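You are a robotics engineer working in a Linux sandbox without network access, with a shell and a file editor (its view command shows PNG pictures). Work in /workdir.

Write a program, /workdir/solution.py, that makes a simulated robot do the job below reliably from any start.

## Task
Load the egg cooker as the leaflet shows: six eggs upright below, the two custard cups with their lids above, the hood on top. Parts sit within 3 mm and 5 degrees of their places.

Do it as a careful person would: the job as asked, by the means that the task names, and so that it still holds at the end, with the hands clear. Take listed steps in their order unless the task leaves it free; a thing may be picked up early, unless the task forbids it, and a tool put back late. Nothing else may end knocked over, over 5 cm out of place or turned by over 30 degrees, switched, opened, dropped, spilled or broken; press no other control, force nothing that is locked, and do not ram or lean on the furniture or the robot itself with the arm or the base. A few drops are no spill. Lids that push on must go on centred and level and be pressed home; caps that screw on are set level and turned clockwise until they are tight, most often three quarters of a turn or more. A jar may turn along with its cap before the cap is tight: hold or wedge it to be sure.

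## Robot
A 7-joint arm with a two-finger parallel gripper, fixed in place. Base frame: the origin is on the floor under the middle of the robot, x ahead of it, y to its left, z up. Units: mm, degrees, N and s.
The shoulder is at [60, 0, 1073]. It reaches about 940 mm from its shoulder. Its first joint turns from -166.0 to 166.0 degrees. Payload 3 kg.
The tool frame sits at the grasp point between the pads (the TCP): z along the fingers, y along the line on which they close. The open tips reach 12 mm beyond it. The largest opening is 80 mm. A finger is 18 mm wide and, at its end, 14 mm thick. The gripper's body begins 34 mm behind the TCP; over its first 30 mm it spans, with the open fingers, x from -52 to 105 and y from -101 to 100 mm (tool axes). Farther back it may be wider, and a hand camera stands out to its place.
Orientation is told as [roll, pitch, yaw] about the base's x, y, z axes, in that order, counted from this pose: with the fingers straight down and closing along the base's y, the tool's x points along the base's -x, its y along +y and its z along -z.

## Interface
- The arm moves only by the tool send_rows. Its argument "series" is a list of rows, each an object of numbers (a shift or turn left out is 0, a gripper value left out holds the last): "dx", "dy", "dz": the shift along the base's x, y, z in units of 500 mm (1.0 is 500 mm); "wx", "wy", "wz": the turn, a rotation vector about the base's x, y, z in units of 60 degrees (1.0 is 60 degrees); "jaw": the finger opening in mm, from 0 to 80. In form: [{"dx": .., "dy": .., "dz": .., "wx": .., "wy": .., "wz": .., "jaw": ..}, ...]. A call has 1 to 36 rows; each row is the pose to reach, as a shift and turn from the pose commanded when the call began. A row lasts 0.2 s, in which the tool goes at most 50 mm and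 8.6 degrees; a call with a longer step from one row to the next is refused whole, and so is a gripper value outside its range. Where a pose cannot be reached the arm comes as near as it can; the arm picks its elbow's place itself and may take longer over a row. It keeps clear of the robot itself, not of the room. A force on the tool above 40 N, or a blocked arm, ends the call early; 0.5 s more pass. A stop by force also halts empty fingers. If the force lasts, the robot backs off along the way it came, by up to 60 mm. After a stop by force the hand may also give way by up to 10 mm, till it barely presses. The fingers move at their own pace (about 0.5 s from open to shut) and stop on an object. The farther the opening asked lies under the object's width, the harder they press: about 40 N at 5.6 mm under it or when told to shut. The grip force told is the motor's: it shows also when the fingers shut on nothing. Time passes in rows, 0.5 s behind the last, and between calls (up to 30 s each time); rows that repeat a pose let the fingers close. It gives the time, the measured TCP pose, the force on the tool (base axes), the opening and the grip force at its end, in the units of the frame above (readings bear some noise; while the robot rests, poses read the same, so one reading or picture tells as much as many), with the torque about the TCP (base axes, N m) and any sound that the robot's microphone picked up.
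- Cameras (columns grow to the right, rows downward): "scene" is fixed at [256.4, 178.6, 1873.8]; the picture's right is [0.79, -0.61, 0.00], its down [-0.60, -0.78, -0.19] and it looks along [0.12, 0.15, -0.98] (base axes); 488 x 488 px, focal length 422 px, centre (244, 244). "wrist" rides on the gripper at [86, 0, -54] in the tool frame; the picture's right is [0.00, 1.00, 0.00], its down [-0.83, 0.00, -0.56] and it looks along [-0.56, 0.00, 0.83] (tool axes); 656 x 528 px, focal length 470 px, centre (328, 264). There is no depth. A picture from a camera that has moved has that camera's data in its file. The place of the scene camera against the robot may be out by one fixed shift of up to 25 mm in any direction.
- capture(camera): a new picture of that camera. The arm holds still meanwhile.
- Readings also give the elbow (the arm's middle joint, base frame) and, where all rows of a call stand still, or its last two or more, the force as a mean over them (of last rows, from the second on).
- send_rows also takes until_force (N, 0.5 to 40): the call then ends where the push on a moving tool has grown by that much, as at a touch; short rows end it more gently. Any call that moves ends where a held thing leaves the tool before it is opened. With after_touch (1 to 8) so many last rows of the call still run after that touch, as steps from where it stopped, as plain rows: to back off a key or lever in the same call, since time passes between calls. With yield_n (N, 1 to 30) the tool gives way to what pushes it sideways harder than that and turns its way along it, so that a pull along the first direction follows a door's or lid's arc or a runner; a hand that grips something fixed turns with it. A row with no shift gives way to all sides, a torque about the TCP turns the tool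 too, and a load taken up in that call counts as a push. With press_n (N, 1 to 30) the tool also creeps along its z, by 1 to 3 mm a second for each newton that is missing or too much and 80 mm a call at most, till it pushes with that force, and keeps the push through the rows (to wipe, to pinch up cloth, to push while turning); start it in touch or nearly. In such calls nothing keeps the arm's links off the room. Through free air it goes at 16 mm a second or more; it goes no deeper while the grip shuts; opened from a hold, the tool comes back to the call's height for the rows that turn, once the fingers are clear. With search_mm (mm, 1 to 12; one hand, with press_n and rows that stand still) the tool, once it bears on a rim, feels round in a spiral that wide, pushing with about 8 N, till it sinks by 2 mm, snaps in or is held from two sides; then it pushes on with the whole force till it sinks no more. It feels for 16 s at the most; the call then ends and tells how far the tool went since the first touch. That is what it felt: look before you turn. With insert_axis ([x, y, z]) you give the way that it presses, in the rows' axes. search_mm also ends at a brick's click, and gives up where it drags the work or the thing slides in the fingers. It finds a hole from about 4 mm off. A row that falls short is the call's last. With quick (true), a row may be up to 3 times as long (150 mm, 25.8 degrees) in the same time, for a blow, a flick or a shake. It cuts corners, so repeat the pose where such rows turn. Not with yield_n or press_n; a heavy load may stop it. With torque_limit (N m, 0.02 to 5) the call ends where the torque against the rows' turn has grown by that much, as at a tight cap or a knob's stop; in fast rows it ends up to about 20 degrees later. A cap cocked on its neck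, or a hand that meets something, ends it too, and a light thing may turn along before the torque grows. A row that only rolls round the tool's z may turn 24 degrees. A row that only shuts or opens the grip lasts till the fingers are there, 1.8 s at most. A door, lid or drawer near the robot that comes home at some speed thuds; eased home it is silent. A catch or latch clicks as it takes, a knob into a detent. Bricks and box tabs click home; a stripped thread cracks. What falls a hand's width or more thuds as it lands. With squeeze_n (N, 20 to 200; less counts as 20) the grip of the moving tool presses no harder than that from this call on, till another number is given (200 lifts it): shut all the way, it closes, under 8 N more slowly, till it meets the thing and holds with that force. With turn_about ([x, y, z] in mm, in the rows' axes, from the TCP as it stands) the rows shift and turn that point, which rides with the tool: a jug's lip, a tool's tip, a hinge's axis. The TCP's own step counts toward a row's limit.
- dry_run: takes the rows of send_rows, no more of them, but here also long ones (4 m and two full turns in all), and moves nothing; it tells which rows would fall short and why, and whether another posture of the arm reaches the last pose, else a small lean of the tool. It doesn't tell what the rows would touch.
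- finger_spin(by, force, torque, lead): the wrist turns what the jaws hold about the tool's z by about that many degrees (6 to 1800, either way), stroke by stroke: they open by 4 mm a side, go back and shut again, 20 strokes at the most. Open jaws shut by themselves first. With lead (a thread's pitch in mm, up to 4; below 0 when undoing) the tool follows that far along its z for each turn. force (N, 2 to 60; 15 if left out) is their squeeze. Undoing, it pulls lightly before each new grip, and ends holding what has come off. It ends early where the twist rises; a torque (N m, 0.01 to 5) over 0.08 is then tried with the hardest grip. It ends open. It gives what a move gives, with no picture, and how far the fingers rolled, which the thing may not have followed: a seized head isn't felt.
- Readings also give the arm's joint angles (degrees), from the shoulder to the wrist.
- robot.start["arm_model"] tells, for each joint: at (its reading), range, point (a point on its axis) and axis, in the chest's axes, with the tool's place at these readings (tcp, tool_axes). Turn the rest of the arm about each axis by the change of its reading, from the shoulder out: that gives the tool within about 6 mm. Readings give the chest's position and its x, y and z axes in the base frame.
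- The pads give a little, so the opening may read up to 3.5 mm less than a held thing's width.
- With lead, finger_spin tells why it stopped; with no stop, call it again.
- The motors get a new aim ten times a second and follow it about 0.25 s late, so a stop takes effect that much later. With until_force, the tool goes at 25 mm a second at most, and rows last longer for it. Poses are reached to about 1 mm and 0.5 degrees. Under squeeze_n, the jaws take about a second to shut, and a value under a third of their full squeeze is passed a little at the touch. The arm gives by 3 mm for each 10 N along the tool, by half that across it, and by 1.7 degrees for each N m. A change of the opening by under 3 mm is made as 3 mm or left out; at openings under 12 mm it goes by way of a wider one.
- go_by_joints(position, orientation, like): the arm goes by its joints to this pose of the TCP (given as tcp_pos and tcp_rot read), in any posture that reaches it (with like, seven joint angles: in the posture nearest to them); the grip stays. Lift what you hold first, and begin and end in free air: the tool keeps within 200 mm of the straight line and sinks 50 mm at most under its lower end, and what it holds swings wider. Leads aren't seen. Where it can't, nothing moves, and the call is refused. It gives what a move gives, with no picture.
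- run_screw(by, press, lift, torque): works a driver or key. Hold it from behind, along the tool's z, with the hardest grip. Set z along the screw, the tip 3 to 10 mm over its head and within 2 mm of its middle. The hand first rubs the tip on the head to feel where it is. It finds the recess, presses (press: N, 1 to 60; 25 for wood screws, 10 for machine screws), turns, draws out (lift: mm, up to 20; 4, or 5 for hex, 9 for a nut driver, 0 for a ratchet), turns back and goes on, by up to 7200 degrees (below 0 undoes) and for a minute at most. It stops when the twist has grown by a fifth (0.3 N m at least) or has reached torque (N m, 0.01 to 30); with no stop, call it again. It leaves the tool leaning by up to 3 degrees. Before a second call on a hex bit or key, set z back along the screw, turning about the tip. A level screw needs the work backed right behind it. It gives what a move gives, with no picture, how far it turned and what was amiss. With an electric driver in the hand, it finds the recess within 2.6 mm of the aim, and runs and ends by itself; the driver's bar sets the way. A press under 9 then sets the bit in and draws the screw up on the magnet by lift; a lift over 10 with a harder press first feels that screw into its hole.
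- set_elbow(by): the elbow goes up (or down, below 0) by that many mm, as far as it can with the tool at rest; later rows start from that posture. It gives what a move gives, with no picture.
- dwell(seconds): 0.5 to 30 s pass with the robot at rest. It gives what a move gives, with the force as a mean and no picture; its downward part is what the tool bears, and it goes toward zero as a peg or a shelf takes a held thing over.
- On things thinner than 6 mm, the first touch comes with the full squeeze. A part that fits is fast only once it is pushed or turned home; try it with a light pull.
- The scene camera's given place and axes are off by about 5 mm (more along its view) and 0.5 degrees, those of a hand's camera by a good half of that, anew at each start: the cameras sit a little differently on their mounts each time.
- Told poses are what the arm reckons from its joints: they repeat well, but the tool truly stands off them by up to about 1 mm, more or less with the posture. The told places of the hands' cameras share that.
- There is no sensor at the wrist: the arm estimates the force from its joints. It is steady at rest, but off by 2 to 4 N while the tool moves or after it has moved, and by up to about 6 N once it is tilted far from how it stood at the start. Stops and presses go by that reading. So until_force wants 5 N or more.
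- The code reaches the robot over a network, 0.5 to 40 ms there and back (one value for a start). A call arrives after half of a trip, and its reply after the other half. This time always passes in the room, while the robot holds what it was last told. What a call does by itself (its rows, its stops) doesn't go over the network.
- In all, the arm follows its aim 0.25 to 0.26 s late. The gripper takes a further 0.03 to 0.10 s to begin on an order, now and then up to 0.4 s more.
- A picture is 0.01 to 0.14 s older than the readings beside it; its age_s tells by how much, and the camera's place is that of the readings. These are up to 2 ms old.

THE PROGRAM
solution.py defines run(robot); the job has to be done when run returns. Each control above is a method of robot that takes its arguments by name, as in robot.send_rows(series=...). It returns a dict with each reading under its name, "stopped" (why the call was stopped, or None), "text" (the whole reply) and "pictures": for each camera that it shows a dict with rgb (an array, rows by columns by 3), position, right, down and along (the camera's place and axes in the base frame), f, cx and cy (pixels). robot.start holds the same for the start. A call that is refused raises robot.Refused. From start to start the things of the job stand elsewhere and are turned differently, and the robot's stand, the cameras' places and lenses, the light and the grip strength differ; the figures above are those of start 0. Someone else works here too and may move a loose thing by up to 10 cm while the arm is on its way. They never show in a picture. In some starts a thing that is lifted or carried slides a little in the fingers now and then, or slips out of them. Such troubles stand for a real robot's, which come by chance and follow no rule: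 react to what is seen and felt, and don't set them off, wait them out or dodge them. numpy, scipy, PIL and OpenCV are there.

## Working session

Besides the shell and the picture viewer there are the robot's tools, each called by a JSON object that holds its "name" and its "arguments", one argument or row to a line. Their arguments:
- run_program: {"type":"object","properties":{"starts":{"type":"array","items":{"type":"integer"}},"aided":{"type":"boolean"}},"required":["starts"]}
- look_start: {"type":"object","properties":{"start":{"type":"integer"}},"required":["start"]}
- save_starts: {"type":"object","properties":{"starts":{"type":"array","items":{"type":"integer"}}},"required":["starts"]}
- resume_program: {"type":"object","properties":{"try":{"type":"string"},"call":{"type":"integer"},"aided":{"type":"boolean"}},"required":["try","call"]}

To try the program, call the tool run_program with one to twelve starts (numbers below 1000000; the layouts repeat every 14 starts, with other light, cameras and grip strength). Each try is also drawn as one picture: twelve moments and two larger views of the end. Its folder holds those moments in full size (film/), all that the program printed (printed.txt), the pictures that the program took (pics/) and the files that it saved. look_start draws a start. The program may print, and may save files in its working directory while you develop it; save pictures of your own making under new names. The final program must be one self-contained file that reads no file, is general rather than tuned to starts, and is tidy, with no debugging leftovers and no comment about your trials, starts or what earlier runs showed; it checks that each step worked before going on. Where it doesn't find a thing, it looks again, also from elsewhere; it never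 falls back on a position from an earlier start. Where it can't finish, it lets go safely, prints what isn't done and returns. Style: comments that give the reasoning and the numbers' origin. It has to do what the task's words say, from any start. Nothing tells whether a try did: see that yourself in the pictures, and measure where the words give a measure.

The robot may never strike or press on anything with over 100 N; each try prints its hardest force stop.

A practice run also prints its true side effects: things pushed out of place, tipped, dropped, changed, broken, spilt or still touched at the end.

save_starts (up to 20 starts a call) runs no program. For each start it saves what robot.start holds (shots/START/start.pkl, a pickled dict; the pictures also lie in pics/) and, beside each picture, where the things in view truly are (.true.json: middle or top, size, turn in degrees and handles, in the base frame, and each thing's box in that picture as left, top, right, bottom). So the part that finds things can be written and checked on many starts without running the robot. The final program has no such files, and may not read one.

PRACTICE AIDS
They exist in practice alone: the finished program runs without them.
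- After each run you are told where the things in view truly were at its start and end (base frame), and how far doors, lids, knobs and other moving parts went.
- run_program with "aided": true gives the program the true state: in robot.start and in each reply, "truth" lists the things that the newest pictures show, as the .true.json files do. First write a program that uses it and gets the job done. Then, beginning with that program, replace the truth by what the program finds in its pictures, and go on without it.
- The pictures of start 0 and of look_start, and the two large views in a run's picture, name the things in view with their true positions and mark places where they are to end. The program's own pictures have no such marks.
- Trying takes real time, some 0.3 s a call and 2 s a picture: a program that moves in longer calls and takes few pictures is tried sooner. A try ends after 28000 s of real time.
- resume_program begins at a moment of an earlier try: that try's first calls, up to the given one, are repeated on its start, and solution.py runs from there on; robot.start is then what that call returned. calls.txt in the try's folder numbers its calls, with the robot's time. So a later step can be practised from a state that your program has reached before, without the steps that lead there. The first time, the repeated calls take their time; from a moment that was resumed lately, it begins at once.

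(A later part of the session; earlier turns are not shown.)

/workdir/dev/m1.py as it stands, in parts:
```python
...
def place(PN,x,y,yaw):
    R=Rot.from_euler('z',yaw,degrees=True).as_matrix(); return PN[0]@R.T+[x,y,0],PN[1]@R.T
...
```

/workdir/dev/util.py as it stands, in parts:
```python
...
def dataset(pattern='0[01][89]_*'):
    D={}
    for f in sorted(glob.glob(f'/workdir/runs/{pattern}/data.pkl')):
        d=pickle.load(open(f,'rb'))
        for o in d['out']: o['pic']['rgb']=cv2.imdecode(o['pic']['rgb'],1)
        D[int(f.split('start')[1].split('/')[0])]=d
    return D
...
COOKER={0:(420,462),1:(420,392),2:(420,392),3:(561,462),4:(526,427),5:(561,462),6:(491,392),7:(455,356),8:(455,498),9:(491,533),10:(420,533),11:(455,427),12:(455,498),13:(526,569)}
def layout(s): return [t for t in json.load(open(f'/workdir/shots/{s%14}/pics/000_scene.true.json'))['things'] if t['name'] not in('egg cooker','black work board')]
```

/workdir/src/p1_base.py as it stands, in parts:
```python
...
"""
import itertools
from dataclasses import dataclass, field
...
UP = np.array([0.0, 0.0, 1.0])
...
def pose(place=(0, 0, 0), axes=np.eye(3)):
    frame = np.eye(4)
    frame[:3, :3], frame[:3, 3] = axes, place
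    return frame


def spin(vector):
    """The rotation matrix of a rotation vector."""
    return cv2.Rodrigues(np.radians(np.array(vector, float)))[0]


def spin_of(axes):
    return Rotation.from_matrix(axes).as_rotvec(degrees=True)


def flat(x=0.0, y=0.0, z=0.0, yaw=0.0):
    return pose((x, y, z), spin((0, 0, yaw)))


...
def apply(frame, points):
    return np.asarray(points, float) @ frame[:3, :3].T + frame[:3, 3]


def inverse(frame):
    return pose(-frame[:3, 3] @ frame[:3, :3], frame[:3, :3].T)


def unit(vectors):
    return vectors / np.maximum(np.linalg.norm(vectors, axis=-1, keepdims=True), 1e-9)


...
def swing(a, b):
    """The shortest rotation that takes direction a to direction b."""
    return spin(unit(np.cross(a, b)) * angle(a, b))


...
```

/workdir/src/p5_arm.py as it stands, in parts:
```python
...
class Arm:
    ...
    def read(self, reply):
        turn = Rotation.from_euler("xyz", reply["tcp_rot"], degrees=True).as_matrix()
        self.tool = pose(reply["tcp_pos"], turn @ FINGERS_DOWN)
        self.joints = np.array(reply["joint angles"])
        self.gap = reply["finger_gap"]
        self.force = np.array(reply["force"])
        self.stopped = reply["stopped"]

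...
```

{"name": "run_program", "arguments": {
  "starts": [17,19,20,22,23,24,25,27],
  "aided": true
}}

```text
start 17: the program ran to its end; ended at 145 s after 74 calls; force stops 0; side effects: none; picture: runs/009_start17/film.png
truly, at the start (base frame, mm): egg rack middle [168.0, 646.0, 769.0], turned 131.0 degrees; egg middle [750.0, -40.0, 762.0], turned 84.0 degrees; egg middle [663.0, 199.0, 782.0], turned -45.0 degrees; egg middle [663.0, 111.0, 782.0], turned -45.0 degrees; egg middle [500.0, 207.0, 776.0], turned -147.0 degrees; egg middle [706.0, 67.0, 782.0], turned -45.0 degrees; egg middle [853.0, 61.0, 761.0], turned -168.0 degrees; steam collar middle [351.0, 747.0, 779.0], turned -54.0 degrees; cup shelf middle [451.0, 352.0, 766.0], turned -45.0 degrees; custard cup middle [462.0, 589.0, 768.0], turned -45.0 degrees; cup lid middle [255.0, 444.0, 760.0], turned -92.0 degrees; custard cup middle [688.0, 363.0, 768.0], turned -45.0 degrees; cup lid middle [609.0, 260.0, 761.0], turned 20.0 degrees; steam hood middle [869.0, 243.0, 793.0], turned 68.0 degrees
truly, at the end (base frame, mm): egg rack middle [168.0, 646.0, 769.0], turned 131.0 degrees; egg middle [750.0, -40.0, 762.0], turned 84.0 degrees; egg middle [663.0, 199.0, 782.0], turned -45.0 degrees; egg middle [663.0, 111.0, 782.0], turned -45.0 degrees; egg middle [500.0, 207.0, 776.0], turned -147.0 degrees; egg middle [706.0, 67.0, 782.0], turned -45.0 degrees; egg middle [853.0, 61.0, 761.0], turned -168.0 degrees; steam collar middle [351.0, 747.0, 779.0], turned -54.0 degrees; cup shelf middle [451.0, 352.0, 766.0], turned -45.0 degrees; custard cup middle [462.0, 589.0, 768.0], turned -45.0 degrees; cup lid middle [255.0, 444.0, 760.0], turned -92.0 degrees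; custard cup middle [688.0, 363.0, 768.0], turned -45.0 degrees; cup lid middle [609.0, 260.0, 761.0], turned 20.0 degrees; steam hood middle [869.0, 243.0, 793.0], turned 68.0 degrees; egg cooker middle [561.0, 462.0, 778.0], turned -45.0 degrees; black work board middle [522.0, 423.0, 752.0], turned -45.0 degrees

start 19: the program ran to its end; ended at 123 s after 64 calls; force stops 0; side effects: none; picture: runs/009_start19/film.png
truly, at the start (base frame, mm): egg rack middle [239.0, 585.0, 769.0], turned -45.0 degrees; egg middle [619.0, 155.0, 781.0], turned -45.0 degrees; egg middle [663.0, 199.0, 781.0], turned -45.0 degrees; egg middle [663.0, 111.0, 781.0], turned -45.0 degrees; egg middle [706.0, 155.0, 781.0], turned -45.0 degrees; egg middle [706.0, 67.0, 781.0], turned -45.0 degrees; egg middle [661.0, 312.0, 776.0], turned 36.0 degrees; steam collar middle [367.0, 743.0, 779.0], turned -112.0 degrees; cup shelf middle [451.0, 352.0, 766.0], turned -45.0 degrees; custard cup middle [424.0, 581.0, 768.0], turned -154.0 degrees; cup lid middle [321.0, 450.0, 761.0], turned -3.0 degrees; custard cup middle [855.0, 146.0, 768.0], turned -42.0 degrees; cup lid middle [559.0, 239.0, 761.0], turned 57.0 degrees; steam hood middle [829.0, 291.0, 793.0], turned 47.0 degrees
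truly, at the end (base frame, mm): egg rack middle [239.0, 585.0, 769.0], turned -45.0 degrees; egg middle [619.0, 155.0, 781.0], turned -45.0 degrees; egg middle [663.0, 199.0, 781.0], turned -45.0 degrees; egg middle [663.0, 111.0, 781.0], turned -45.0 degrees; egg middle [706.0, 155.0, 781.0], turned -45.0 degrees; egg middle [706.0, 67.0, 781.0], turned -45.0 degrees; egg middle [661.0, 312.0, 776.0], turned 36.0 degrees; steam collar middle [367.0, 743.0, 779.0], turned -112.0 degrees; cup shelf middle [451.0, 352.0, 766.0], turned -45.0 degrees; custard cup middle [424.0, 581.0, 768.0], turned -154.0 degrees; cup lid middle [321.0, 450.0, 761.0], turned -3.0 degrees; custard cup middle [855.0, 146.0, 768.0], turned -42.0 degrees; cup lid middle [559.0, 239.0, 761.0], turned 57.0 degrees; steam hood middle [829.0, 291.0, 793.0], turned 47.0 degrees; black work board middle [522.0, 423.0, 752.0], turned -45.0 degrees; egg cooker middle [561.0, 462.0, 778.0], turned -45.0 degrees

start 20: the program ran to its end; ended at 138 s after 71 calls; force stops 0; side effects: none; picture: runs/009_start20/film.png
truly, at the start (base frame, mm): egg rack middle [168.0, 515.0, 769.0], turned -45.0 degrees; egg middle [548.0, 84.0, 781.0], turned -45.0 degrees; egg middle [479.0, 110.0, 776.0], turned 178.0 degrees; egg middle [592.0, 40.0, 781.0], turned -45.0 degrees; egg middle [636.0, 84.0, 781.0], turned -45.0 degrees; egg middle [636.0, -4.0, 781.0], turned -45.0 degrees; egg middle [721.0, -57.0, 762.0], turned -166.0 degrees; steam collar middle [288.0, 635.0, 779.0], turned -45.0 degrees; cup shelf middle [380.0, 281.0, 766.0], turned -45.0 degrees; custard cup middle [391.0, 518.0, 768.0], turned -45.0 degrees; cup lid middle [264.0, 400.0, 761.0], turned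 -27.0 degrees; custard cup middle [619.0, 274.0, 768.0], turned 129.0 degrees; cup lid middle [552.0, 210.0, 761.0], turned -51.0 degrees; steam hood middle [798.0, 193.0, 793.0], turned 9.0 degrees
truly, at the end (base frame, mm): egg rack middle [168.0, 515.0, 769.0], turned -45.0 degrees; egg middle [548.0, 84.0, 781.0], turned -45.0 degrees; egg middle [479.0, 110.0, 776.0], turned 178.0 degrees; egg middle [592.0, 40.0, 781.0], turned -45.0 degrees; egg middle [636.0, 84.0, 781.0], turned -45.0 degrees; egg middle [636.0, -4.0, 781.0], turned -45.0 degrees; egg middle [721.0, -57.0, 762.0], turned -166.0 degrees; steam collar middle [288.0, 635.0, 779.0], turned -45.0 degrees; cup shelf middle [380.0, 281.0, 766.0], turned -45.0 degrees; custard cup middle [391.0, 518.0, 768.0], turned -45.0 degrees; cup lid middle [264.0, 400.0, 761.0], turned -27.0 degrees; custard cup middle [619.0, 274.0, 768.0], turned 129.0 degrees; cup lid middle [552.0, 210.0, 761.0], turned -51.0 degrees; steam hood middle [798.0, 193.0, 793.0], turned 9.0 degrees; black work board middle [451.0, 352.0, 752.0], turned -45.0 degrees; egg cooker middle [491.0, 392.0, 778.0], turned -45.0 degrees

start 22: the program ran to its end; ended at 150 s after 75 calls; force stops 0; side effects: none; picture: runs/009_start22/film.png
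truly, at the start (base frame, mm): egg rack middle [133.0, 621.0, 769.0], turned -45.0 degrees; egg middle [513.0, 190.0, 782.0], turned -45.0 degrees; egg middle [650.0, 4.0, 762.0], turned 36.0 degrees; egg middle [556.0, 146.0, 782.0], turned -45.0 degrees; egg middle [724.0, 96.0, 762.0], turned -139.0 degrees; egg middle [600.0, 103.0, 782.0], turned -45.0 degrees; egg middle [529.0, 304.0, 776.0], turned -162.0 degrees; steam collar middle [219.0, 813.0, 779.0], turned 116.0 degrees; cup shelf middle [345.0, 387.0, 766.0], turned -45.0 degrees; custard cup middle [368.0, 638.0, 768.0], turned 102.0 degrees; cup lid middle [286.0, 540.0, 761.0], turned 45.0 degrees; custard cup middle [582.0, 398.0, 768.0], turned -45.0 degrees; cup lid middle [474.0, 251.0, 761.0], turned 28.0 degrees; steam hood middle [763.0, 325.0, 793.0], turned -88.0 degrees; black work board middle [416.0, 458.0, 752.0], turned -45.0 degrees; egg cooker middle [455.0, 498.0, 778.0], turned -45.0 degrees
truly, at the end (base frame, mm): egg rack middle [133.0, 621.0, 769.0], turned -45.0 degrees; egg middle [513.0, 190.0, 782.0], turned -45.0 degrees; egg middle [650.0, 4.0, 762.0], turned 36.0 degrees; egg middle [556.0, 146.0, 782.0], turned -45.0 degrees; egg middle [724.0, 96.0, 762.0], turned -139.0 degrees; egg middle [600.0, 103.0, 782.0], turned -45.0 degrees; egg middle [529.0, 304.0, 776.0], turned -162.0 degrees; steam collar middle [219.0, 813.0, 779.0], turned 116.0 degrees; cup shelf middle [345.0, 387.0, 766.0], turned -45.0 degrees; custard cup middle [368.0, 638.0, 768.0], turned 102.0 degrees; cup lid middle [286.0, 540.0, 761.0], turned 45.0 degrees; custard cup middle [582.0, 398.0, 768.0], turned -45.0 degrees; cup lid middle [474.0, 251.0, 761.0], turned 28.0 degrees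; steam hood middle [763.0, 325.0, 793.0], turned -88.0 degrees; black work board middle [416.0, 458.0, 752.0], turned -45.0 degrees; egg cooker middle [455.0, 498.0, 778.0], turned -45.0 degrees

start 23: the program ran to its end; ended at 137 s after 70 calls; force stops 0; side effects: none; picture: runs/009_start23/film.png
truly, at the start (base frame, mm): egg rack middle [137.0, 665.0, 769.0], turned -42.0 degrees; egg middle [548.0, 226.0, 782.0], turned -45.0 degrees; egg middle [592.0, 269.0, 782.0], turned -45.0 degrees; egg middle [664.0, 375.0, 776.0], turned -45.0 degrees; egg middle [569.0, 372.0, 776.0], turned -99.0 degrees; egg middle [636.0, 138.0, 782.0], turned -45.0 degrees; egg middle [749.0, 94.0, 762.0], turned 27.0 degrees; steam collar middle [248.0, 838.0, 779.0], turned 155.0 degrees; cup shelf middle [380.0, 423.0, 766.0], turned -45.0 degrees; custard cup middle [400.0, 716.0, 768.0], turned -7.0 degrees; cup lid middle [232.0, 501.0, 761.0], turned 158.0 degrees; custard cup middle [647.0, 450.0, 768.0], turned 134.0 degrees; cup lid middle [467.0, 247.0, 761.0], turned -135.0 degrees; steam hood middle [834.0, 321.0, 792.0], turned -176.0 degrees
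truly, at the end (base frame, mm): egg rack middle [137.0, 665.0, 769.0], turned -42.0 degrees; egg middle [548.0, 226.0, 782.0], turned -45.0 degrees; egg middle [592.0, 269.0, 782.0], turned -45.0 degrees; egg middle [664.0, 375.0, 776.0], turned -45.0 degrees; egg middle [569.0, 372.0, 776.0], turned -99.0 degrees; egg middle [636.0, 138.0, 782.0], turned -45.0 degrees; egg middle [749.0, 94.0, 762.0], turned 27.0 degrees; steam collar middle [248.0, 838.0, 779.0], turned 155.0 degrees; cup shelf middle [380.0, 423.0, 766.0], turned -45.0 degrees; custard cup middle [400.0, 716.0, 768.0], turned -7.0 degrees; cup lid middle [232.0, 501.0, 761.0], turned 158.0 degrees; custard cup middle [647.0, 450.0, 768.0], turned 134.0 degrees; cup lid middle [467.0, 247.0, 761.0], turned -135.0 degrees; steam hood middle [834.0, 321.0, 792.0], turned -176.0 degrees; black work board middle [451.0, 494.0, 752.0], turned -45.0 degrees; egg cooker middle [491.0, 533.0, 778.0], turned -45.0 degrees

start 24: the program ran to its end; ended at 140 s after 71 calls; force stops 0; side effects: none; picture: runs/009_start24/film.png
truly, at the start (base frame, mm): egg rack middle [98.0, 656.0, 769.0], turned -45.0 degrees; egg middle [378.0, 298.0, 776.0], turned 65.0 degrees; egg middle [510.0, 381.0, 776.0], turned 134.0 degrees; egg middle [660.0, 231.0, 776.0], turned -57.0 degrees; egg middle [565.0, 226.0, 781.0], turned -45.0 degrees; egg middle [622.0, 49.0, 762.0], turned -155.0 degrees; egg middle [609.0, 182.0, 781.0], turned -45.0 degrees; steam collar middle [196.0, 805.0, 779.0], turned -55.0 degrees; cup shelf middle [310.0, 423.0, 766.0], turned -45.0 degrees; custard cup middle [311.0, 643.0, 768.0], turned 131.0 degrees; cup lid middle [243.0, 597.0, 761.0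], turned 160.0 degrees; custard cup middle [569.0, 433.0, 768.0], turned -135.0 degrees; cup lid middle [451.0, 338.0, 761.0], turned -45.0 degrees; steam hood middle [714.0, 346.0, 793.0], turned -67.0 degrees; egg cooker middle [420.0, 533.0, 778.0], turned -45.0 degrees; black work board middle [380.0, 494.0, 752.0], turned -45.0 degrees
truly, at the end (base frame, mm): egg rack middle [98.0, 656.0, 769.0], turned -45.0 degrees; egg middle [378.0, 298.0, 776.0], turned 65.0 degrees; egg middle [510.0, 381.0, 776.0], turned 134.0 degrees; egg middle [660.0, 231.0, 776.0], turned -57.0 degrees; egg middle [565.0, 226.0, 781.0], turned -45.0 degrees; egg middle [622.0, 49.0, 762.0], turned -155.0 degrees; egg middle [609.0, 182.0, 781.0], turned -45.0 degrees; steam collar middle [196.0, 805.0, 779.0], turned -55.0 degrees; cup shelf middle [310.0, 423.0, 766.0], turned -45.0 degrees; custard cup middle [311.0, 643.0, 768.0], turned 131.0 degrees; cup lid middle [243.0, 597.0, 761.0], turned 160.0 degrees; custard cup middle [569.0, 433.0, 768.0], turned -135.0 degrees; cup lid middle [451.0, 338.0, 761.0], turned -45.0 degrees; steam hood middle [714.0, 346.0, 793.0], turned -67.0 degrees; egg cooker middle [420.0, 533.0, 778.0], turned -45.0 degrees; black work board middle [380.0, 494.0, 752.0], turned -45.0 degrees

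start 25: the program ran to its end; ended at 138 s after 70 calls; force stops 0; side effects: none; picture: runs/009_start25/film.png
truly, at the start (base frame, mm): egg rack middle [133.0, 550.0, 769.0], turned -45.0 degrees; egg middle [513.0, 119.0, 782.0], turned -45.0 degrees; egg middle [556.0, 163.0, 782.0], turned -45.0 degrees; egg middle [556.0, 76.0, 782.0], turned -45.0 degrees; egg middle [685.0, -55.0, 761.0], turned -95.0 degrees; egg middle [600.0, 32.0, 782.0], turned -45.0 degrees; egg middle [528.0, 223.0, 776.0], turned -59.0 degrees; steam collar middle [253.0, 670.0, 779.0], turned -45.0 degrees; cup shelf middle [345.0, 317.0, 766.0], turned -45.0 degrees; custard cup middle [356.0, 554.0, 768.0], turned -45.0 degrees; cup lid middle [260.0, 458.0, 761.0], turned -45.0 degrees; custard cup middle [625.0, 284.0, 768.0], turned 66.0 degrees; cup lid middle [402.0, 165.0, 761.0], turned 62.0 degrees; steam hood middle [753.0, 156.0, 793.0], turned 28.0 degrees
truly, at the end (base frame, mm): egg rack middle [133.0, 550.0, 769.0], turned -45.0 degrees; egg middle [513.0, 119.0, 782.0], turned -45.0 degrees; egg middle [556.0, 163.0, 782.0], turned -45.0 degrees; egg middle [556.0, 76.0, 782.0], turned -45.0 degrees; egg middle [685.0, -55.0, 761.0], turned -95.0 degrees; egg middle [600.0, 32.0, 782.0], turned -45.0 degrees; egg middle [528.0, 223.0, 776.0], turned -59.0 degrees; steam collar middle [253.0, 670.0, 779.0], turned -45.0 degrees; cup shelf middle [345.0, 317.0, 766.0], turned -45.0 degrees; custard cup middle [356.0, 554.0, 768.0], turned -45.0 degrees; cup lid middle [260.0, 458.0, 761.0], turned -45.0 degrees; custard cup middle [625.0, 284.0, 768.0], turned 66.0 degrees; cup lid middle [402.0, 165.0, 761.0], turned 62.0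 degrees; steam hood middle [753.0, 156.0, 793.0], turned 28.0 degrees; black work board middle [416.0, 387.0, 752.0], turned -45.0 degrees; egg cooker middle [455.0, 427.0, 778.0], turned -45.0 degrees

start 27: the program ran to its end; ended at 116 s after 55 calls; force stops 0; side effects: none; picture: runs/009_start27/film.png
truly, at the start (base frame, mm): egg rack middle [129.0, 757.0, 769.0], turned -41.0 degrees; egg middle [725.0, 155.0, 776.0], turned -104.0 degrees; egg middle [495.0, 303.0, 776.0], turned -173.0 degrees; egg middle [605.0, 419.0, 776.0], turned -44.0 degrees; egg middle [671.0, 261.0, 782.0], turned -45.0 degrees; egg middle [689.0, 344.0, 776.0], turned 91.0 degrees; egg middle [770.0, 250.0, 776.0], turned 126.0 degrees; steam collar middle [324.0, 812.0, 779.0], turned -45.0 degrees; cup shelf middle [402.0, 449.0, 766.0], turned 140.0 degrees; custard cup middle [426.0, 695.0, 768.0], turned -45.0 degrees; cup lid middle [346.0, 630.0, 761.0], turned -50.0 degrees; custard cup middle [653.0, 469.0, 768.0], turned -45.0 degrees; cup lid middle [557.0, 373.0, 761.0], turned -45.0 degrees; steam hood middle [832.0, 430.0, 793.0], turned -123.0 degrees
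truly, at the end (base frame, mm): egg rack middle [129.0, 757.0, 769.0], turned -41.0 degrees; egg middle [725.0, 155.0, 776.0], turned -104.0 degrees; egg middle [495.0, 303.0, 776.0], turned -173.0 degrees; egg middle [605.0, 419.0, 776.0], turned -44.0 degrees; egg middle [671.0, 261.0, 782.0], turned -45.0 degrees; egg middle [689.0, 344.0, 776.0], turned 91.0 degrees; egg middle [770.0, 250.0, 776.0], turned 126.0 degrees; steam collar middle [324.0, 812.0, 779.0], turned -45.0 degrees; cup shelf middle [402.0, 449.0, 766.0], turned 140.0 degrees; custard cup middle [426.0, 695.0, 768.0], turned -45.0 degrees; cup lid middle [346.0, 630.0, 761.0], turned -50.0 degrees; custard cup middle [653.0, 469.0, 768.0], turned -45.0 degrees; cup lid middle [557.0, 373.0, 761.0], turned -45.0 degrees; steam hood middle [832.0, 430.0, 793.0], turned -123.0 degrees; egg cooker middle [526.0, 569.0, 778.0], turned -45.0 degrees; black work board middle [486.0, 529.0, 752.0], turned -45.0 degrees
no fan 34
no fan 48
no fan 62
no fan 76
no fan 90
```

```bash
cd /workdir; python3 dev/c1.py | tail -8
```

```text
17 blue 122 w-0.54 h0.068(0.120) board 116 w0.19 h-0.000(0.029) custard 193 w1.07 h0.238(0.022) egg 148 w0.70 h-0.041(0.010) green 177 w0.49 h0.427(0.022) plate 215 w0.20 h0.002(0.003) wood 157 w0.60 h-0.005(0.014)
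19 blue 126 w-0.56 h0.071(0.097) board 75 w0.13 h0.026(0.028) custard 182 w1.00 h0.257(0.069) egg 146 w0.63 h-0.015(0.012) green 134 w0.47 h0.475(0.078) plate 210 w0.14 h0.027(0.002) wood 150 w0.59 h0.027(0.015)
20 blue 117 w-0.56 h0.072(0.123) board 95 w0.13 h0.026(0.027) custard 169 w1.02 h0.259(0.062) egg 133 w0.64 h-0.013(0.010) green 118 w0.45 h0.497(0.008) plate 206 w0.13 h0.027(0.004) wood 131 w0.61 h0.023(0.008)
22 blue 106 w-0.43 h0.058(0.090) board 88 w0.23 h0.020(0.088) custard 162 w1.18 h0.270(0.043) egg 129 w0.74 h-0.018(0.008) green 113 w0.52 h0.456(0.046) plate 190 w0.24 h0.020(0.004) wood 127 w0.74 h0.023(0.013)
23 blue 124 w-0.60 h0.069(0.105) board 101 w0.07 h0.016(0.074) custard 182 w0.94 h0.234(0.032) egg 146 w0.60 h-0.025(0.013) green 149 w0.43 h0.486(0.005) plate 236 w0.08 h0.017(0.005) wood 149 w0.55 h0.015(0.012)
24 blue 103 w-0.49 h0.040(0.093) board 106 w0.21 h-0.004(0.030) custard 163 w1.11 h0.228(0.075) egg 122 w0.74 h-0.049(0.012) green 132 w0.52 h0.446(0.021) plate 187 w0.22 h-0.004(0.004) wood 122 w0.72 h-0.015(0.013)
25 blue 132 w-0.48 h0.040(0.090) board 77 w0.07 h-0.028(0.031) custard 197 w1.00 h0.212(0.048) egg 158 w0.65 h-0.049(0.006) green 157 w0.47 h0.436(0.030) plate 237 w0.16 h-0.003(0.027) wood 164 w0.63 h-0.011(0.018)
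27 blue 101 w-0.46 h0.054(0.061) board 61 w0.15 h-0.016(0.275) custard 152 w1.13 h0.229(0.020) egg 132 w0.75 h-0.035(0.007) green 158 w0.58 h0.475(0.000) plate 217 w0.25 h0.007(0.002) wood 130 w0.67 h-0.002(0.018)
```

```bash
cd /workdir; cat > src/p3_view.py <<'E'
# ----------------------------------------------------------------------------------------------
# Pictures, and fitting outlines to them
# ----------------------------------------------------------------------------------------------

@dataclass
class Eye:
    """What all pictures of the hand camera share: the error of its mount and its colour cast."""
    fix: np.ndarray = field(default_factory=pose)
    cast: np.ndarray = field(default_factory=lambda: np.zeros(2))  # in warmth and hue


def told_camera(picture):
    axes = np.column_stack([picture["right"], picture["down"], picture["along"]])
    return pose(picture["position"], spin(spin_of(axes)))


class View:
    """One picture, with its colours split into channels that each make one material stand out.

    The channels are logarithms of colour ratios, so shade and exposure drop out of them.  Against
    white plastic, wood and egg shell have a warmth of 0.5, custard 0.9 and the blue glaze -0.65.
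    The hue is what is left of green once warmth is taken out: 0 for white, grey and wood, 0.45 for
    the green plastic, 0.23 for custard and -0.04 for egg shell.
    """

    def __init__(self, picture, gap, eye):
        self.told, self.gap, self.eye = told_camera(picture), gap, eye
        self.focal = picture["f"]
        self.middle = np.array([picture["cx"], picture["cy"]]) - 0.5
        self.rgb = cv2.GaussianBlur(picture["rgb"].astype(np.float32), (0, 0), 0.6)
        self.size = np.array(self.rgb.shape[1::-1])

    def riding(self):
        """The same picture in the tool's frame, for things that are held."""
        other = copy.copy(self)
        other.told = CAMERA_MOUNT
        return other

    @property
    def camera(self):
        return self.told @ self.eye.fix

    def project(self, points, camera=None):
        """Pixels and depths."""
        local = apply(inverse(self.camera if camera is None else camera), points)
        depth = np.maximum(local[..., 2], 1e-3)
        return local[..., :2] / depth[..., None] * self.focal + self.middle, depth

    def on_level(self, pixels, z):
        """Where the rays through these pixels meet the height z."""
        pixels = (np.asarray(pixels, float) - self.middle) / self.focal
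        rays = np.concatenate([pixels, np.ones_like(pixels[..., :1])], axis=-1) @ self.camera[:3, :3].T
        return self.camera[:3, 3] + rays * (z - self.camera[2, 3]) / np.minimum(rays[..., 2:], -1e-3)

    def sample(self, image, pixels):
        pixels = np.asarray(pixels, np.float32)
        grid = pixels.reshape(-1, pixels.shape[-2], 2)
        return cv2.remap(image, grid, None, cv2.INTER_LINEAR).reshape(pixels.shape[:-1])

    def shows(self, points):
        """Which of these points lie in the picture and not behind a finger."""
        pixels, _ = self.project(np.atleast_2d(points))
        return self.sample(self.open, np.clip(pixels, -1, self.size)) > 0.99

    @cached_property
    def open(self):
        """1 where the picture shows the room, 0 on the fingers and on the picture's border."""
        mask = np.zeros(self.rgb.shape[:2], np.uint8)
        mask[3:-3, 3:-3] = 1
        for side in (-1, 1):
            corners = [(x, side * (self.gap / 2 + y), z) for x in (-11, 11) for y, z in FINGER_OUTLINE]
            pixels, _ = self.project(corners, CAMERA_MOUNT @ self.eye.fix)
            cv2.fillConvexPoly(mask, cv2.convexHull(pixels.astype(np.int32)), 0)
        return mask.astype(np.float32)

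    @cached_property
    def ratios(self):
        red, green, blue = np.log(self.rgb + 2).transpose(2, 0, 1)
        return red - blue, green - red + 0.42 * (red - blue)

    @property
    def warmth(self):
        return self.ratios[0] - np.float32(self.eye.cast[0])

    @property
    def hue(self):
        return self.ratios[1] - np.float32(self.eye.cast[1])

    # Each of the following rises by about 1 from the surroundings to the material named.

    @cached_property
    def white(self):
        return self.rgb[..., 2] / np.float32(0.6 * np.percentile(self.rgb[::4, ::4, 2], 98))

    @cached_property
    def dark(self):
        return -cv2.GaussianBlur(np.log(self.rgb.mean(axis=2) + 2), (0, 0), 0.6) / 0.6

    @cached_property
    def green(self):
        return np.clip((self.hue - 0.6 * np.maximum(self.warmth - 0.5, 0)) / 0.4, 0, 1.2)

    @cached_property
    def blue(self):
        return np.clip(-self.warmth / 0.45, -0.15, 1)

    @cached_property
    def custard(self):
        return np.clip(np.minimum(self.warmth / 0.7, self.hue / 0.15), 0, 1)

    @cached_property
    def shell(self):
        hue = cv2.GaussianBlur(self.hue, (0, 0), 1.0)
        return np.clip(np.minimum(self.warmth / 0.4, (0.005 - hue) / 0.035), 0, 1)

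    @cached_property
    def glass(self):
        """The clear parts grey the wood behind them, and add a trace of green to the board."""
        on_wood = np.clip(self.warmth / 0.3, 0, 1)
        return (1 - on_wood) * self.hue / 0.03 - np.clip(self.warmth, 0.1, None) / 0.12


@dataclass
class Marks:
    """The edges found in one picture: for each, a point of the part and its line in the picture."""
    points: np.ndarray
    lines: np.ndarray  # (a, b, c): a camera point (x, y, z) is (a x + b y) / z + c pixels off the line
    weights: np.ndarray
    sought: int

    def misses(self, part_in_camera):
        local = apply(part_in_camera, self.points)
        return (self.lines * local).sum(axis=1) / local[:, 2]


def find_edges(view, edge, frame, reach):
    """Searches across one outline of a part, up to `reach` mm either way, for a drop in its channel."""
    points = apply(frame, edge.points)
    shown = view.shows(points)
    pixels, depth = view.project(points[shown])
    if not len(pixels):
        return Marks(np.zeros((0, 3)), np.zeros((0, 3)), np.zeros(0), 0)
    across = unit((edge.normals[shown] @ frame[:3, :3].T @ view.camera[:3, :3])[:, :2])
    span = float(np.clip(reach * view.focal / np.median(depth), 2.0, 45.0))
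    offsets = np.arange(-np.ceil(span) - 2, np.ceil(span) + 2.1, 0.5)
    spots = pixels[:, None] + offsets[:, None] * across[:, None]
    along = across[:, None, ::-1] * (1, -1)
    image = getattr(view, edge.channel)
    profile = np.mean([view.sample(image, spots + shift * along)
                       for shift in np.arange(-edge.smear, edge.smear + 0.1, 1.5)], axis=0)
    free = view.sample(view.open, spots) > 0.99
    # The drop over 3 pixels spans the blur of the softest lens.
    drop = (profile[:, :-6] - profile[:, 6:]) * (free[:, :-6] & free[:, 6:])
    before, here, after = drop[:, :-2], drop[:, 1:-1], drop[:, 2:]
    offsets = offsets[4:-4]
    peak = (here >= before) & (here >= after) & (before != 0) & (after != 0)
    merit = np.where(peak, np.minimum(here, 0.8) * np.exp(-0.5 * (offsets / span) ** 2), 0)
    best = (np.arange(len(pixels)), merit.argmax(axis=1))
    before, here, after = before[best], here[best], after[best]
    offset = offsets[best[1]] + 0.25 * (after - before) / np.maximum(2 * here - before - after, 1e-3)
    good = (merit[best] > 0) & (here > 0.18)
    found = pixels + offset[:, None] * across
    lines = np.column_stack([view.focal * across, ((view.middle - found) * across).sum(axis=1)])
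    return Marks(edge.points[shown][good], lines[good], np.minimum(here[good] / 0.6, 1), len(pixels))


def measure(view, kind, frame, reach):
    eye = apply(inverse(frame), view.camera[:3, 3])
    parts = [find_edges(view, edge, frame, reach) for edge in OUTLINES[kind](eye) if len(edge.points)]
    return Marks(*(np.concatenate([getattr(part, name) for part in parts]) for name in ("points", "lines", "weights")),
                 sum(part.sought for part in parts))


@dataclass
class Fit:
    pose: np.ndarray
    agree: np.ndarray  # per view: how many points of the outline have an edge within a pixel or so
    sought: np.ndarray  # per view: how many are in the picture

    @property
    def score(self):
        return self.agree.sum() / max(self.sought.sum(), 25)


def fit(kind, guess, views, reach, doubt):
    """The pose of a part that lays its outline on the pictures' edges.

    `reach` is how far off the guess may be, and `doubt` how firmly it is held where the pictures
    say little: mm along, then degrees about, the axes of the frame that the views are in.  Each
    view may slip by 0.3 mm, as the arm's told pose errs a little differently from place to place.
    """
    frame, pivot = guess.copy(), (0, 0, MIDDLE[kind])
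    stiffness = np.r_[1 / np.asarray(doubt[:3], float), 1 / np.radians(doubt[3:]), np.full(2 * len(views), 1 / 0.3)]
    slips = np.zeros((len(views), 2))
    for span in [reach, *(span for span in (12.0, 8.0, 5.0, 3.0, 2.0) if span <= reach), 1.2, 1.2]:
        found = [measure(view, kind, frame, span) for view in views]
        for _ in range(4):
            middle = apply(frame, pivot)
            drift = np.r_[middle - apply(guess, pivot), np.radians(spin_of(frame[:3, :3] @ guess[:3, :3].T)),
                          slips.ravel()]
            system, pull, agree = np.diag(stiffness ** 2), -stiffness ** 2 * drift, []
            for index, (view, marks) in enumerate(zip(views, found)):
                points = apply(frame, marks.points)
                depth = view.project(points)[1]
                slope = marks.lines / depth[:, None]
                miss = marks.misses(inverse(view.camera) @ frame) + slope[:, :2] @ slips[index]
                rows = np.zeros((len(miss), len(stiffness)))
                rows[:, :3] = slope @ view.camera[:3, :3].T
                rows[:, 3:6] = np.cross(points - middle, rows[:, :3])
                rows[:, 6 + 2 * index:8 + 2 * index] = slope[:, :2]
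                scale = np.maximum(0.3 * span * view.focal / depth, 0.6)
                weights = marks.weights / (1 + (miss / scale) ** 2) ** 2
                system += rows.T @ (rows * weights[:, None])
                pull -= rows.T @ (weights * miss)
                agree.append((np.abs(miss) < np.maximum(0.5 * view.focal / depth, 1.2)).sum())
            change = np.linalg.solve(system, pull)
            turn = spin(np.degrees(change[3:6]))
            frame = pose(middle + change[:3] - turn @ middle, turn) @ frame
            slips += change[6:].reshape(-1, 2)
    return Fit(frame, np.array(agree), np.array([marks.sought for marks in found]))


def calibrate(eye, things, views):
    """Finds the error of the camera's mount from things that were seen from several sides."""
    def moved(frame, change):
        return frame @ pose(change[:3], spin(change[3:]))

    for reach in (6.0, 4.0, 2.0, 1.2):
        found = [(view, index, measure(view, thing.kind, thing.pose, reach))
                 for view in views for index, thing in enumerate(things)]

        def misses(values):
            fix, frames = moved(pose(), values[:6]), [moved(t.pose, v) for t, v in zip(things, values[6:].reshape(-1, 6))]
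            prior = values[:6] / (4.0, 4.0, 4.0, 0.4, 0.4, 0.4)  # the size of the error that the maker names
            return np.concatenate([prior] + [marks.misses(inverse(view.told @ fix) @ frames[index])
                                             for view, index, marks in found])

        start = np.r_[eye.fix[:3, 3], spin_of(eye.fix[:3, :3]), np.zeros(6 * len(things))]
        result = least_squares(misses, start, loss="cauchy", f_scale=0.4 * reach, diff_step=None, max_nfev=25)
        eye.fix = moved(pose(), result.x[:6])
        for thing, change in zip(things, result.x[6:].reshape(-1, 6)):
            thing.pose = moved(thing.pose, change)
    return float(np.median(np.abs(result.fun)))


E
cat > src/p2_parts.py <<'E'
# ----------------------------------------------------------------------------------------------
# The parts.  Each one's frame sits in the middle of its underside, with x along its long side.
# The sizes were taken off the parts with the hand camera.
# ----------------------------------------------------------------------------------------------

CAMERA_MOUNT = pose((86, 0, -54), spin(spin_of(np.array([[0, 1, 0], [-0.827, 0, -0.5623], [-0.5623, 0, 0.827]]).T)))
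# A finger seen from the camera's side, as (out from the pad's face, along the tool).
FINGER_OUTLINE = ((-3, 13.5), (15.5, 13.5), (-3, -10), (28, -30), (3, -45), (28, -45))

PLATE = 4.0  # thickness of the rack and the shelf
RACK_HOLES = [(x, y) for x in (0, -62, 62) for y in (31, -31)]  # the egg tray has the same pattern
HOLE_RADIUS = 18.0
EGG_RADIUS, EGG_WAIST, EGG_LENGTH = 21.5, 25.0, 56.0  # the waist is the widest level

MIDDLE = dict(cooker=55.0, rack=PLATE, shelf=PLATE, egg=EGG_WAIST, cup=36.0, lid=7.0, collar=45.0, hood=60.0,
              hole=0.0, leaflet=0.0)


@dataclass
class Edge:
    """Points on an outline.  Each normal stands square to the line of sight and points off the material."""
    points: np.ndarray
    normals: np.ndarray
    channel: str
    smear: float = 1.5  # pixels along the outline to average over


def rectangle(half_x, half_y, corner=4.0, spacing=6.0):
    """Points on the straight stretches of a rectangle's sides, and their outward directions."""
    points, outward = [], []
    for axis, length, offset in ((0, half_x, half_y), (1, half_y, half_x)):
        along = np.linspace(corner - length, length - corner, int(2 * (length - corner) / spacing) + 1)
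        for side in (-1, 1):
            normal = np.eye(3)[1 - axis] * side
            points.append(np.outer(along, np.eye(3)[axis]) + offset * normal)
            outward.append(np.tile(normal, (len(along), 1)))
    return np.vstack(points), np.vstack(outward)


def circles(middles, radius, count):
    turns = np.arange(count) * 2 * np.pi / count
    outward = np.column_stack([np.cos(turns), np.sin(turns), np.zeros(count)])
    points = [outward * radius + (x, y, 0) for x, y in middles]
    return np.vstack(points), np.tile(outward, (len(middles), 1))


def level_edge(eye, curve, z, channel, outside=1, facing=None, smear=1.5):
    """A level curve as an edge.  `outside` is 1 if the material lies within the curve, else -1.

    `facing` keeps the stretches where the camera stands outward (True) or inward (False) of it.
    """
    points, outward = curve[0] + (0, 0, z), curve[1]
    keep = slice(None) if facing is None else (((eye - points) * outward).sum(axis=1) > 0) == facing
    points, outward = points[keep], outward[keep]
    normals = unit(np.cross(np.cross(UP, outward), eye - points)) * outside
    return Edge(points, normals, channel, smear)


def round_silhouette(eye, profile, channel, count=72):
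    """The outline of a convex turned body with this (radius, height) profile."""
    sight = unit(np.array([0, 0, profile[:, 1].mean()]) - eye)
    across = circles([(0, 0)], 1, count)[1] @ swing(UP, -sight).T
    normals = across
    for _ in range(3):
        sideways = np.hypot(normals[:, 0], normals[:, 1])
        radius, height = profile[(np.column_stack([sideways, normals[:, 2]]) @ profile.T).argmax(axis=1)].T
        points = np.column_stack([unit(normals[:, :2]) * radius[:, None], height])
        slope = ((points - eye) * across).sum(axis=1) / ((points - eye) @ sight)
        normals = unit(across - slope[:, None] * sight)
    return Edge(points, normals, channel)


def grip_silhouette(eye, half_x, half_y, foot, top, rounding):
    """The outline of a green tab or handle: a box with rounded edges."""
    middle = np.array([0, 0, (foot + top) / 2])
    half = np.array([half_x, half_y, (top - foot) / 2]) - rounding
    points, normals = [], []
    for axis, one, other in itertools.product(range(3), (-1, 1), (-1, 1)):
        first, second = np.eye(3)[axis - 1] * one, np.eye(3)[axis - 2] * other
        corner = middle + (first + second) * half
        if ((eye - corner) @ first) * ((eye - corner) @ second) < 0 and half[axis] > 4 and (first + second)[2] >= 0:
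            line = corner + np.outer(np.linspace(-0.85, 0.85, int(half[axis] / 1.5)) * half[axis], np.eye(3)[axis])
            normal = unit(np.cross(np.eye(3)[axis], eye - corner))
            normal *= np.sign(normal @ (first + second))
            points.append(line + rounding * normal)
            normals.append(np.tile(normal, (len(line), 1)))
    return Edge(np.vstack(points + [np.zeros((0, 3))]), np.vstack(normals + [np.zeros((0, 3))]), "green")


def plate_edges(eye, curve, outside):
    """The top edge of a plate, left out where the plate's side shows next to it and blurs it."""
    edge = level_edge(eye, curve, PLATE, "white", outside)
    sight = eye - edge.points
    side_shown = PLATE * outside * (sight * curve[1]).sum(axis=1) / (sight ** 2).sum(axis=1)
    keep = side_shown < 0.002  # about a pixel
    return Edge(edge.points[keep], edge.normals[keep], "white")


def egg_profile(taper=0.11):
    turns = np.linspace(0, np.pi, 361)
    radius = np.sin(turns) * (1 + taper * np.cos(turns))
    return np.column_stack([radius * EGG_RADIUS / radius.max(), (1 - np.cos(turns)) * EGG_LENGTH / 2])


EGG_PROFILE = egg_profile()
CUP_PROFILE = np.array([(23.0, 0.0), (28.0, 18.0), (28.0, 40.0)])
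LID_PROFILE = np.array([(28.5, 6.0), (28.5, 8.0)])


def cooker_outline(eye):
    return [level_edge(eye, rectangle(102, 70, 14), 52, "green", -1, facing=False),
            level_edge(eye, rectangle(107, 75, 14), 60, "green", facing=False),
            level_edge(eye, rectangle(107, 75, 14), 52, "green", facing=True)]


def rack_outline(eye):
    return [plate_edges(eye, rectangle(95, 63), 1), plate_edges(eye, circles(RACK_HOLES, HOLE_RADIUS, 20), -1),
            grip_silhouette(eye, 15, 3, PLATE, 42, 1.5)]


def shelf_outline(eye):
    vents = [(x, y) for x in (-80, -26, 26, 80) for y in (-44, 44)]
    return [plate_edges(eye, rectangle(97, 65), 1), plate_edges(eye, circles(vents, 5, 10), -1),
            grip_silhouette(eye, 14, 3, PLATE, 36, 1.5)]


def collar_outline(eye):
    outer = rectangle(101, 69, 12)
    return [level_edge(eye, outer, 63, "glass", facing=False, smear=6), level_edge(eye, outer, 0, "glass", facing=True, smear=6)]


def hood_outline(eye):
    outer = rectangle(97, 65, 12)
    return [level_edge(eye, outer, 71, "glass", facing=False, smear=6), level_edge(eye, outer, 0, "glass", facing=True, smear=6),
            grip_silhouette(eye, 25, 6, 71, 91, 3)]


OUTLINES = dict(
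    cooker=cooker_outline, rack=rack_outline, shelf=shelf_outline, collar=collar_outline, hood=hood_outline,
    egg=lambda eye: [round_silhouette(eye, EGG_PROFILE, "shell", 96)],
    cup=lambda eye: [round_silhouette(eye, CUP_PROFILE, "blue")],
    lid=lambda eye: [round_silhouette(eye, LID_PROFILE, "blue")],
    hole=lambda eye: [level_edge(eye, circles([(0, 0)], HOLE_RADIUS, 36), 0, "dark")],
)


E
sed -i 's/^import itertools/import copy\nimport itertools/' src/p1_base.py
cat > dev/lib.py <<'E'
import sys,os; sys.path.insert(0,'/workdir/dev')
from util import *
for _f in sorted(glob.glob('/workdir/src/p*.py')): exec(compile(open(_f).read(),_f,'exec'))
from types import SimpleNamespace as NS
KIND={'egg rack':'rack','egg':'egg','steam collar':'collar','cup shelf':'shelf','custard cup':'cup','cup lid':'lid','steam hood':'hood','egg cooker':'cooker'}
np.set_printoptions(precision=2,suppress=True,linewidth=200)
def truepose(t):
    return flat(t['centre'][0],t['centre'][1],t['centre'][2]-t['size'][2]/2,t['yaw'])
def draw(view,kind,frame,img=None,col=(255,0,255),S=1):
    img=np.clip(view.rgb,0,255).astype(np.uint8) if img is None else img
    for e in OUTLINES[kind](apply(inverse(frame),view.camera[:3,3])):
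        if len(e.points):
            for p in view.project(apply(frame,e.points))[0]:
                if np.abs(p).max()<3000: cv2.circle(img,tuple(np.round((p+.5)*S-.5).astype(int)),0 if S<2 else 1,col,-1)
    return img
def setcast(eye,views):
    w=np.concatenate([v.ratios[0][::6,::6].ravel() for v in views]); h=np.concatenate([v.ratios[1][::6,::6].ravel() for v in views])
    m=(w>.42)&(w<.9)&(abs(h)<.1); eye.cast=np.array([np.median(w[m])-.5,np.median(h[m])])
def prep(s,d):
    eye=Eye(); V=[View(o['pic'],o['gap'],eye) for o in d['out']]
    for v,o in zip(V,d['out']): v.tag=o['tag']
    setcast(eye,[v for v in V if v.tag=='fan'])
    ths=[NS(kind='cooker',pose=flat(*COOKER[s%14],748,-45)@flat(0,4))]+[NS(kind='shelf',pose=truepose(t)) for t in layout(s) if t['name']=='cup shelf']
    r=calibrate(eye,ths,[v for v in V if v.tag=='cal'])
    return eye,V,ths,r
E
cat > dev/t1.py <<'E'
from lib import *
import time
D=dataset()
for s,d in D.items():
    t0=time.time(); eye,V,ths,r=prep(s,d)
    c0=flat(*COOKER[s%14],748,-45)@flat(0,4)
    print(s,sum(v.tag=='cal' for v in V),'fix',eye.fix[:3,3],spin_of(eye.fix[:3,:3]),'res %.2f'%r,'cooker',ths[0].pose[:3,3]-c0[:3,3],spin_of(ths[0].pose[:3,:3]@c0[:3,:3].T),'shelf z %.2f'%ths[1].pose[2,3],'%.1fs'%(time.time()-t0))
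E
cd dev; python3 t1.py
```

```text
1 5 fix [ 0.08  1.29 -5.82] [0.33 0.1  0.02] res 0.30 cooker [ 0.23 -0.94  1.28] [-0.16 -0.13  0.21] shelf z 747.97 0.3s
12 5 fix [ 1.07 -0.4   2.08] [0.1  0.02 0.38] res 0.31 cooker [ 2.14 -1.42  0.73] [ 0.   -0.11 -0.43] shelf z 747.39 0.4s
2 5 fix [ 4.69 -1.6   6.01] [-0.28 -0.27  1.13] res 0.37 cooker [-1.71 -0.24  0.51] [ 0.32  0.32 -0.97] shelf z 747.22 0.3s
4 5 fix [-0.82  0.33 -3.07] [-0.02  0.03 -0.41] res 0.34 cooker [0.86 0.62 0.08] [-0.02 -0.01  0.32] shelf z 747.08 0.3s
7 5 fix [-2.39  0.45  1.22] [-0.01 -0.12 -0.32] res 0.32 cooker [ 1.46 -0.52  0.84] [ 0.   -0.13  0.18] shelf z 747.54 0.3s
17 4 fix [ 0.03  1.51 -0.41] [-0.27 -0.01 -0.25] res 0.29 cooker [ 0.99 -1.6   1.71] [ 0.05 -0.17 -0.16] shelf z 748.36 0.3s
19 4 fix [ 0.05 -1.13  2.34] [-0.09  0.39 -0.57] res 0.25 cooker [ 1.42 -1.24  0.8 ] [-0.1  -0.28  0.58] shelf z 747.57 0.2s
20 5 fix [-2.04  2.65 -0.66] [ 0.16 -0.11  0.04] res 0.31 cooker [0.15 0.28 0.46] [0.03 0.03 0.08] shelf z 747.21 0.3s
22 5 fix [-6.3   0.21  2.68] [ 0.35  1.17 -1.73] res 0.39 cooker [-0.04  1.26  0.89] [ 0.06 -0.08  2.18] shelf z 747.41 0.4s
23 4 fix [-2.39  1.14  3.64] [-0.17  0.11 -0.24] res 0.26 cooker [-0.7   1.48  0.32] [ 0.2  -0.08  0.19] shelf z 747.20 0.3s
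24 5 fix [ 0.19 -0.16 -0.5 ] [-0.27  0.5  -0.16] res 0.32 cooker [0.39 0.52 0.04] [-0.12 -0.22  0.26] shelf z 746.67 0.3s
25 5 fix [ 0.53 -0.02 -5.49] [-0.09 -0.36 -0.18] res 0.28 cooker [ 1.47 -0.41  0.86] [0.1  0.05 0.05] shelf z 747.70 0.3s
27 4 fix [2.61 2.59 1.07] [ 0.16 -0.3   0.17] res 0.26 cooker [-0.5  -2.77  0.11] [-0.09  0.11 -0.49] shelf z 747.33 0.2s
```

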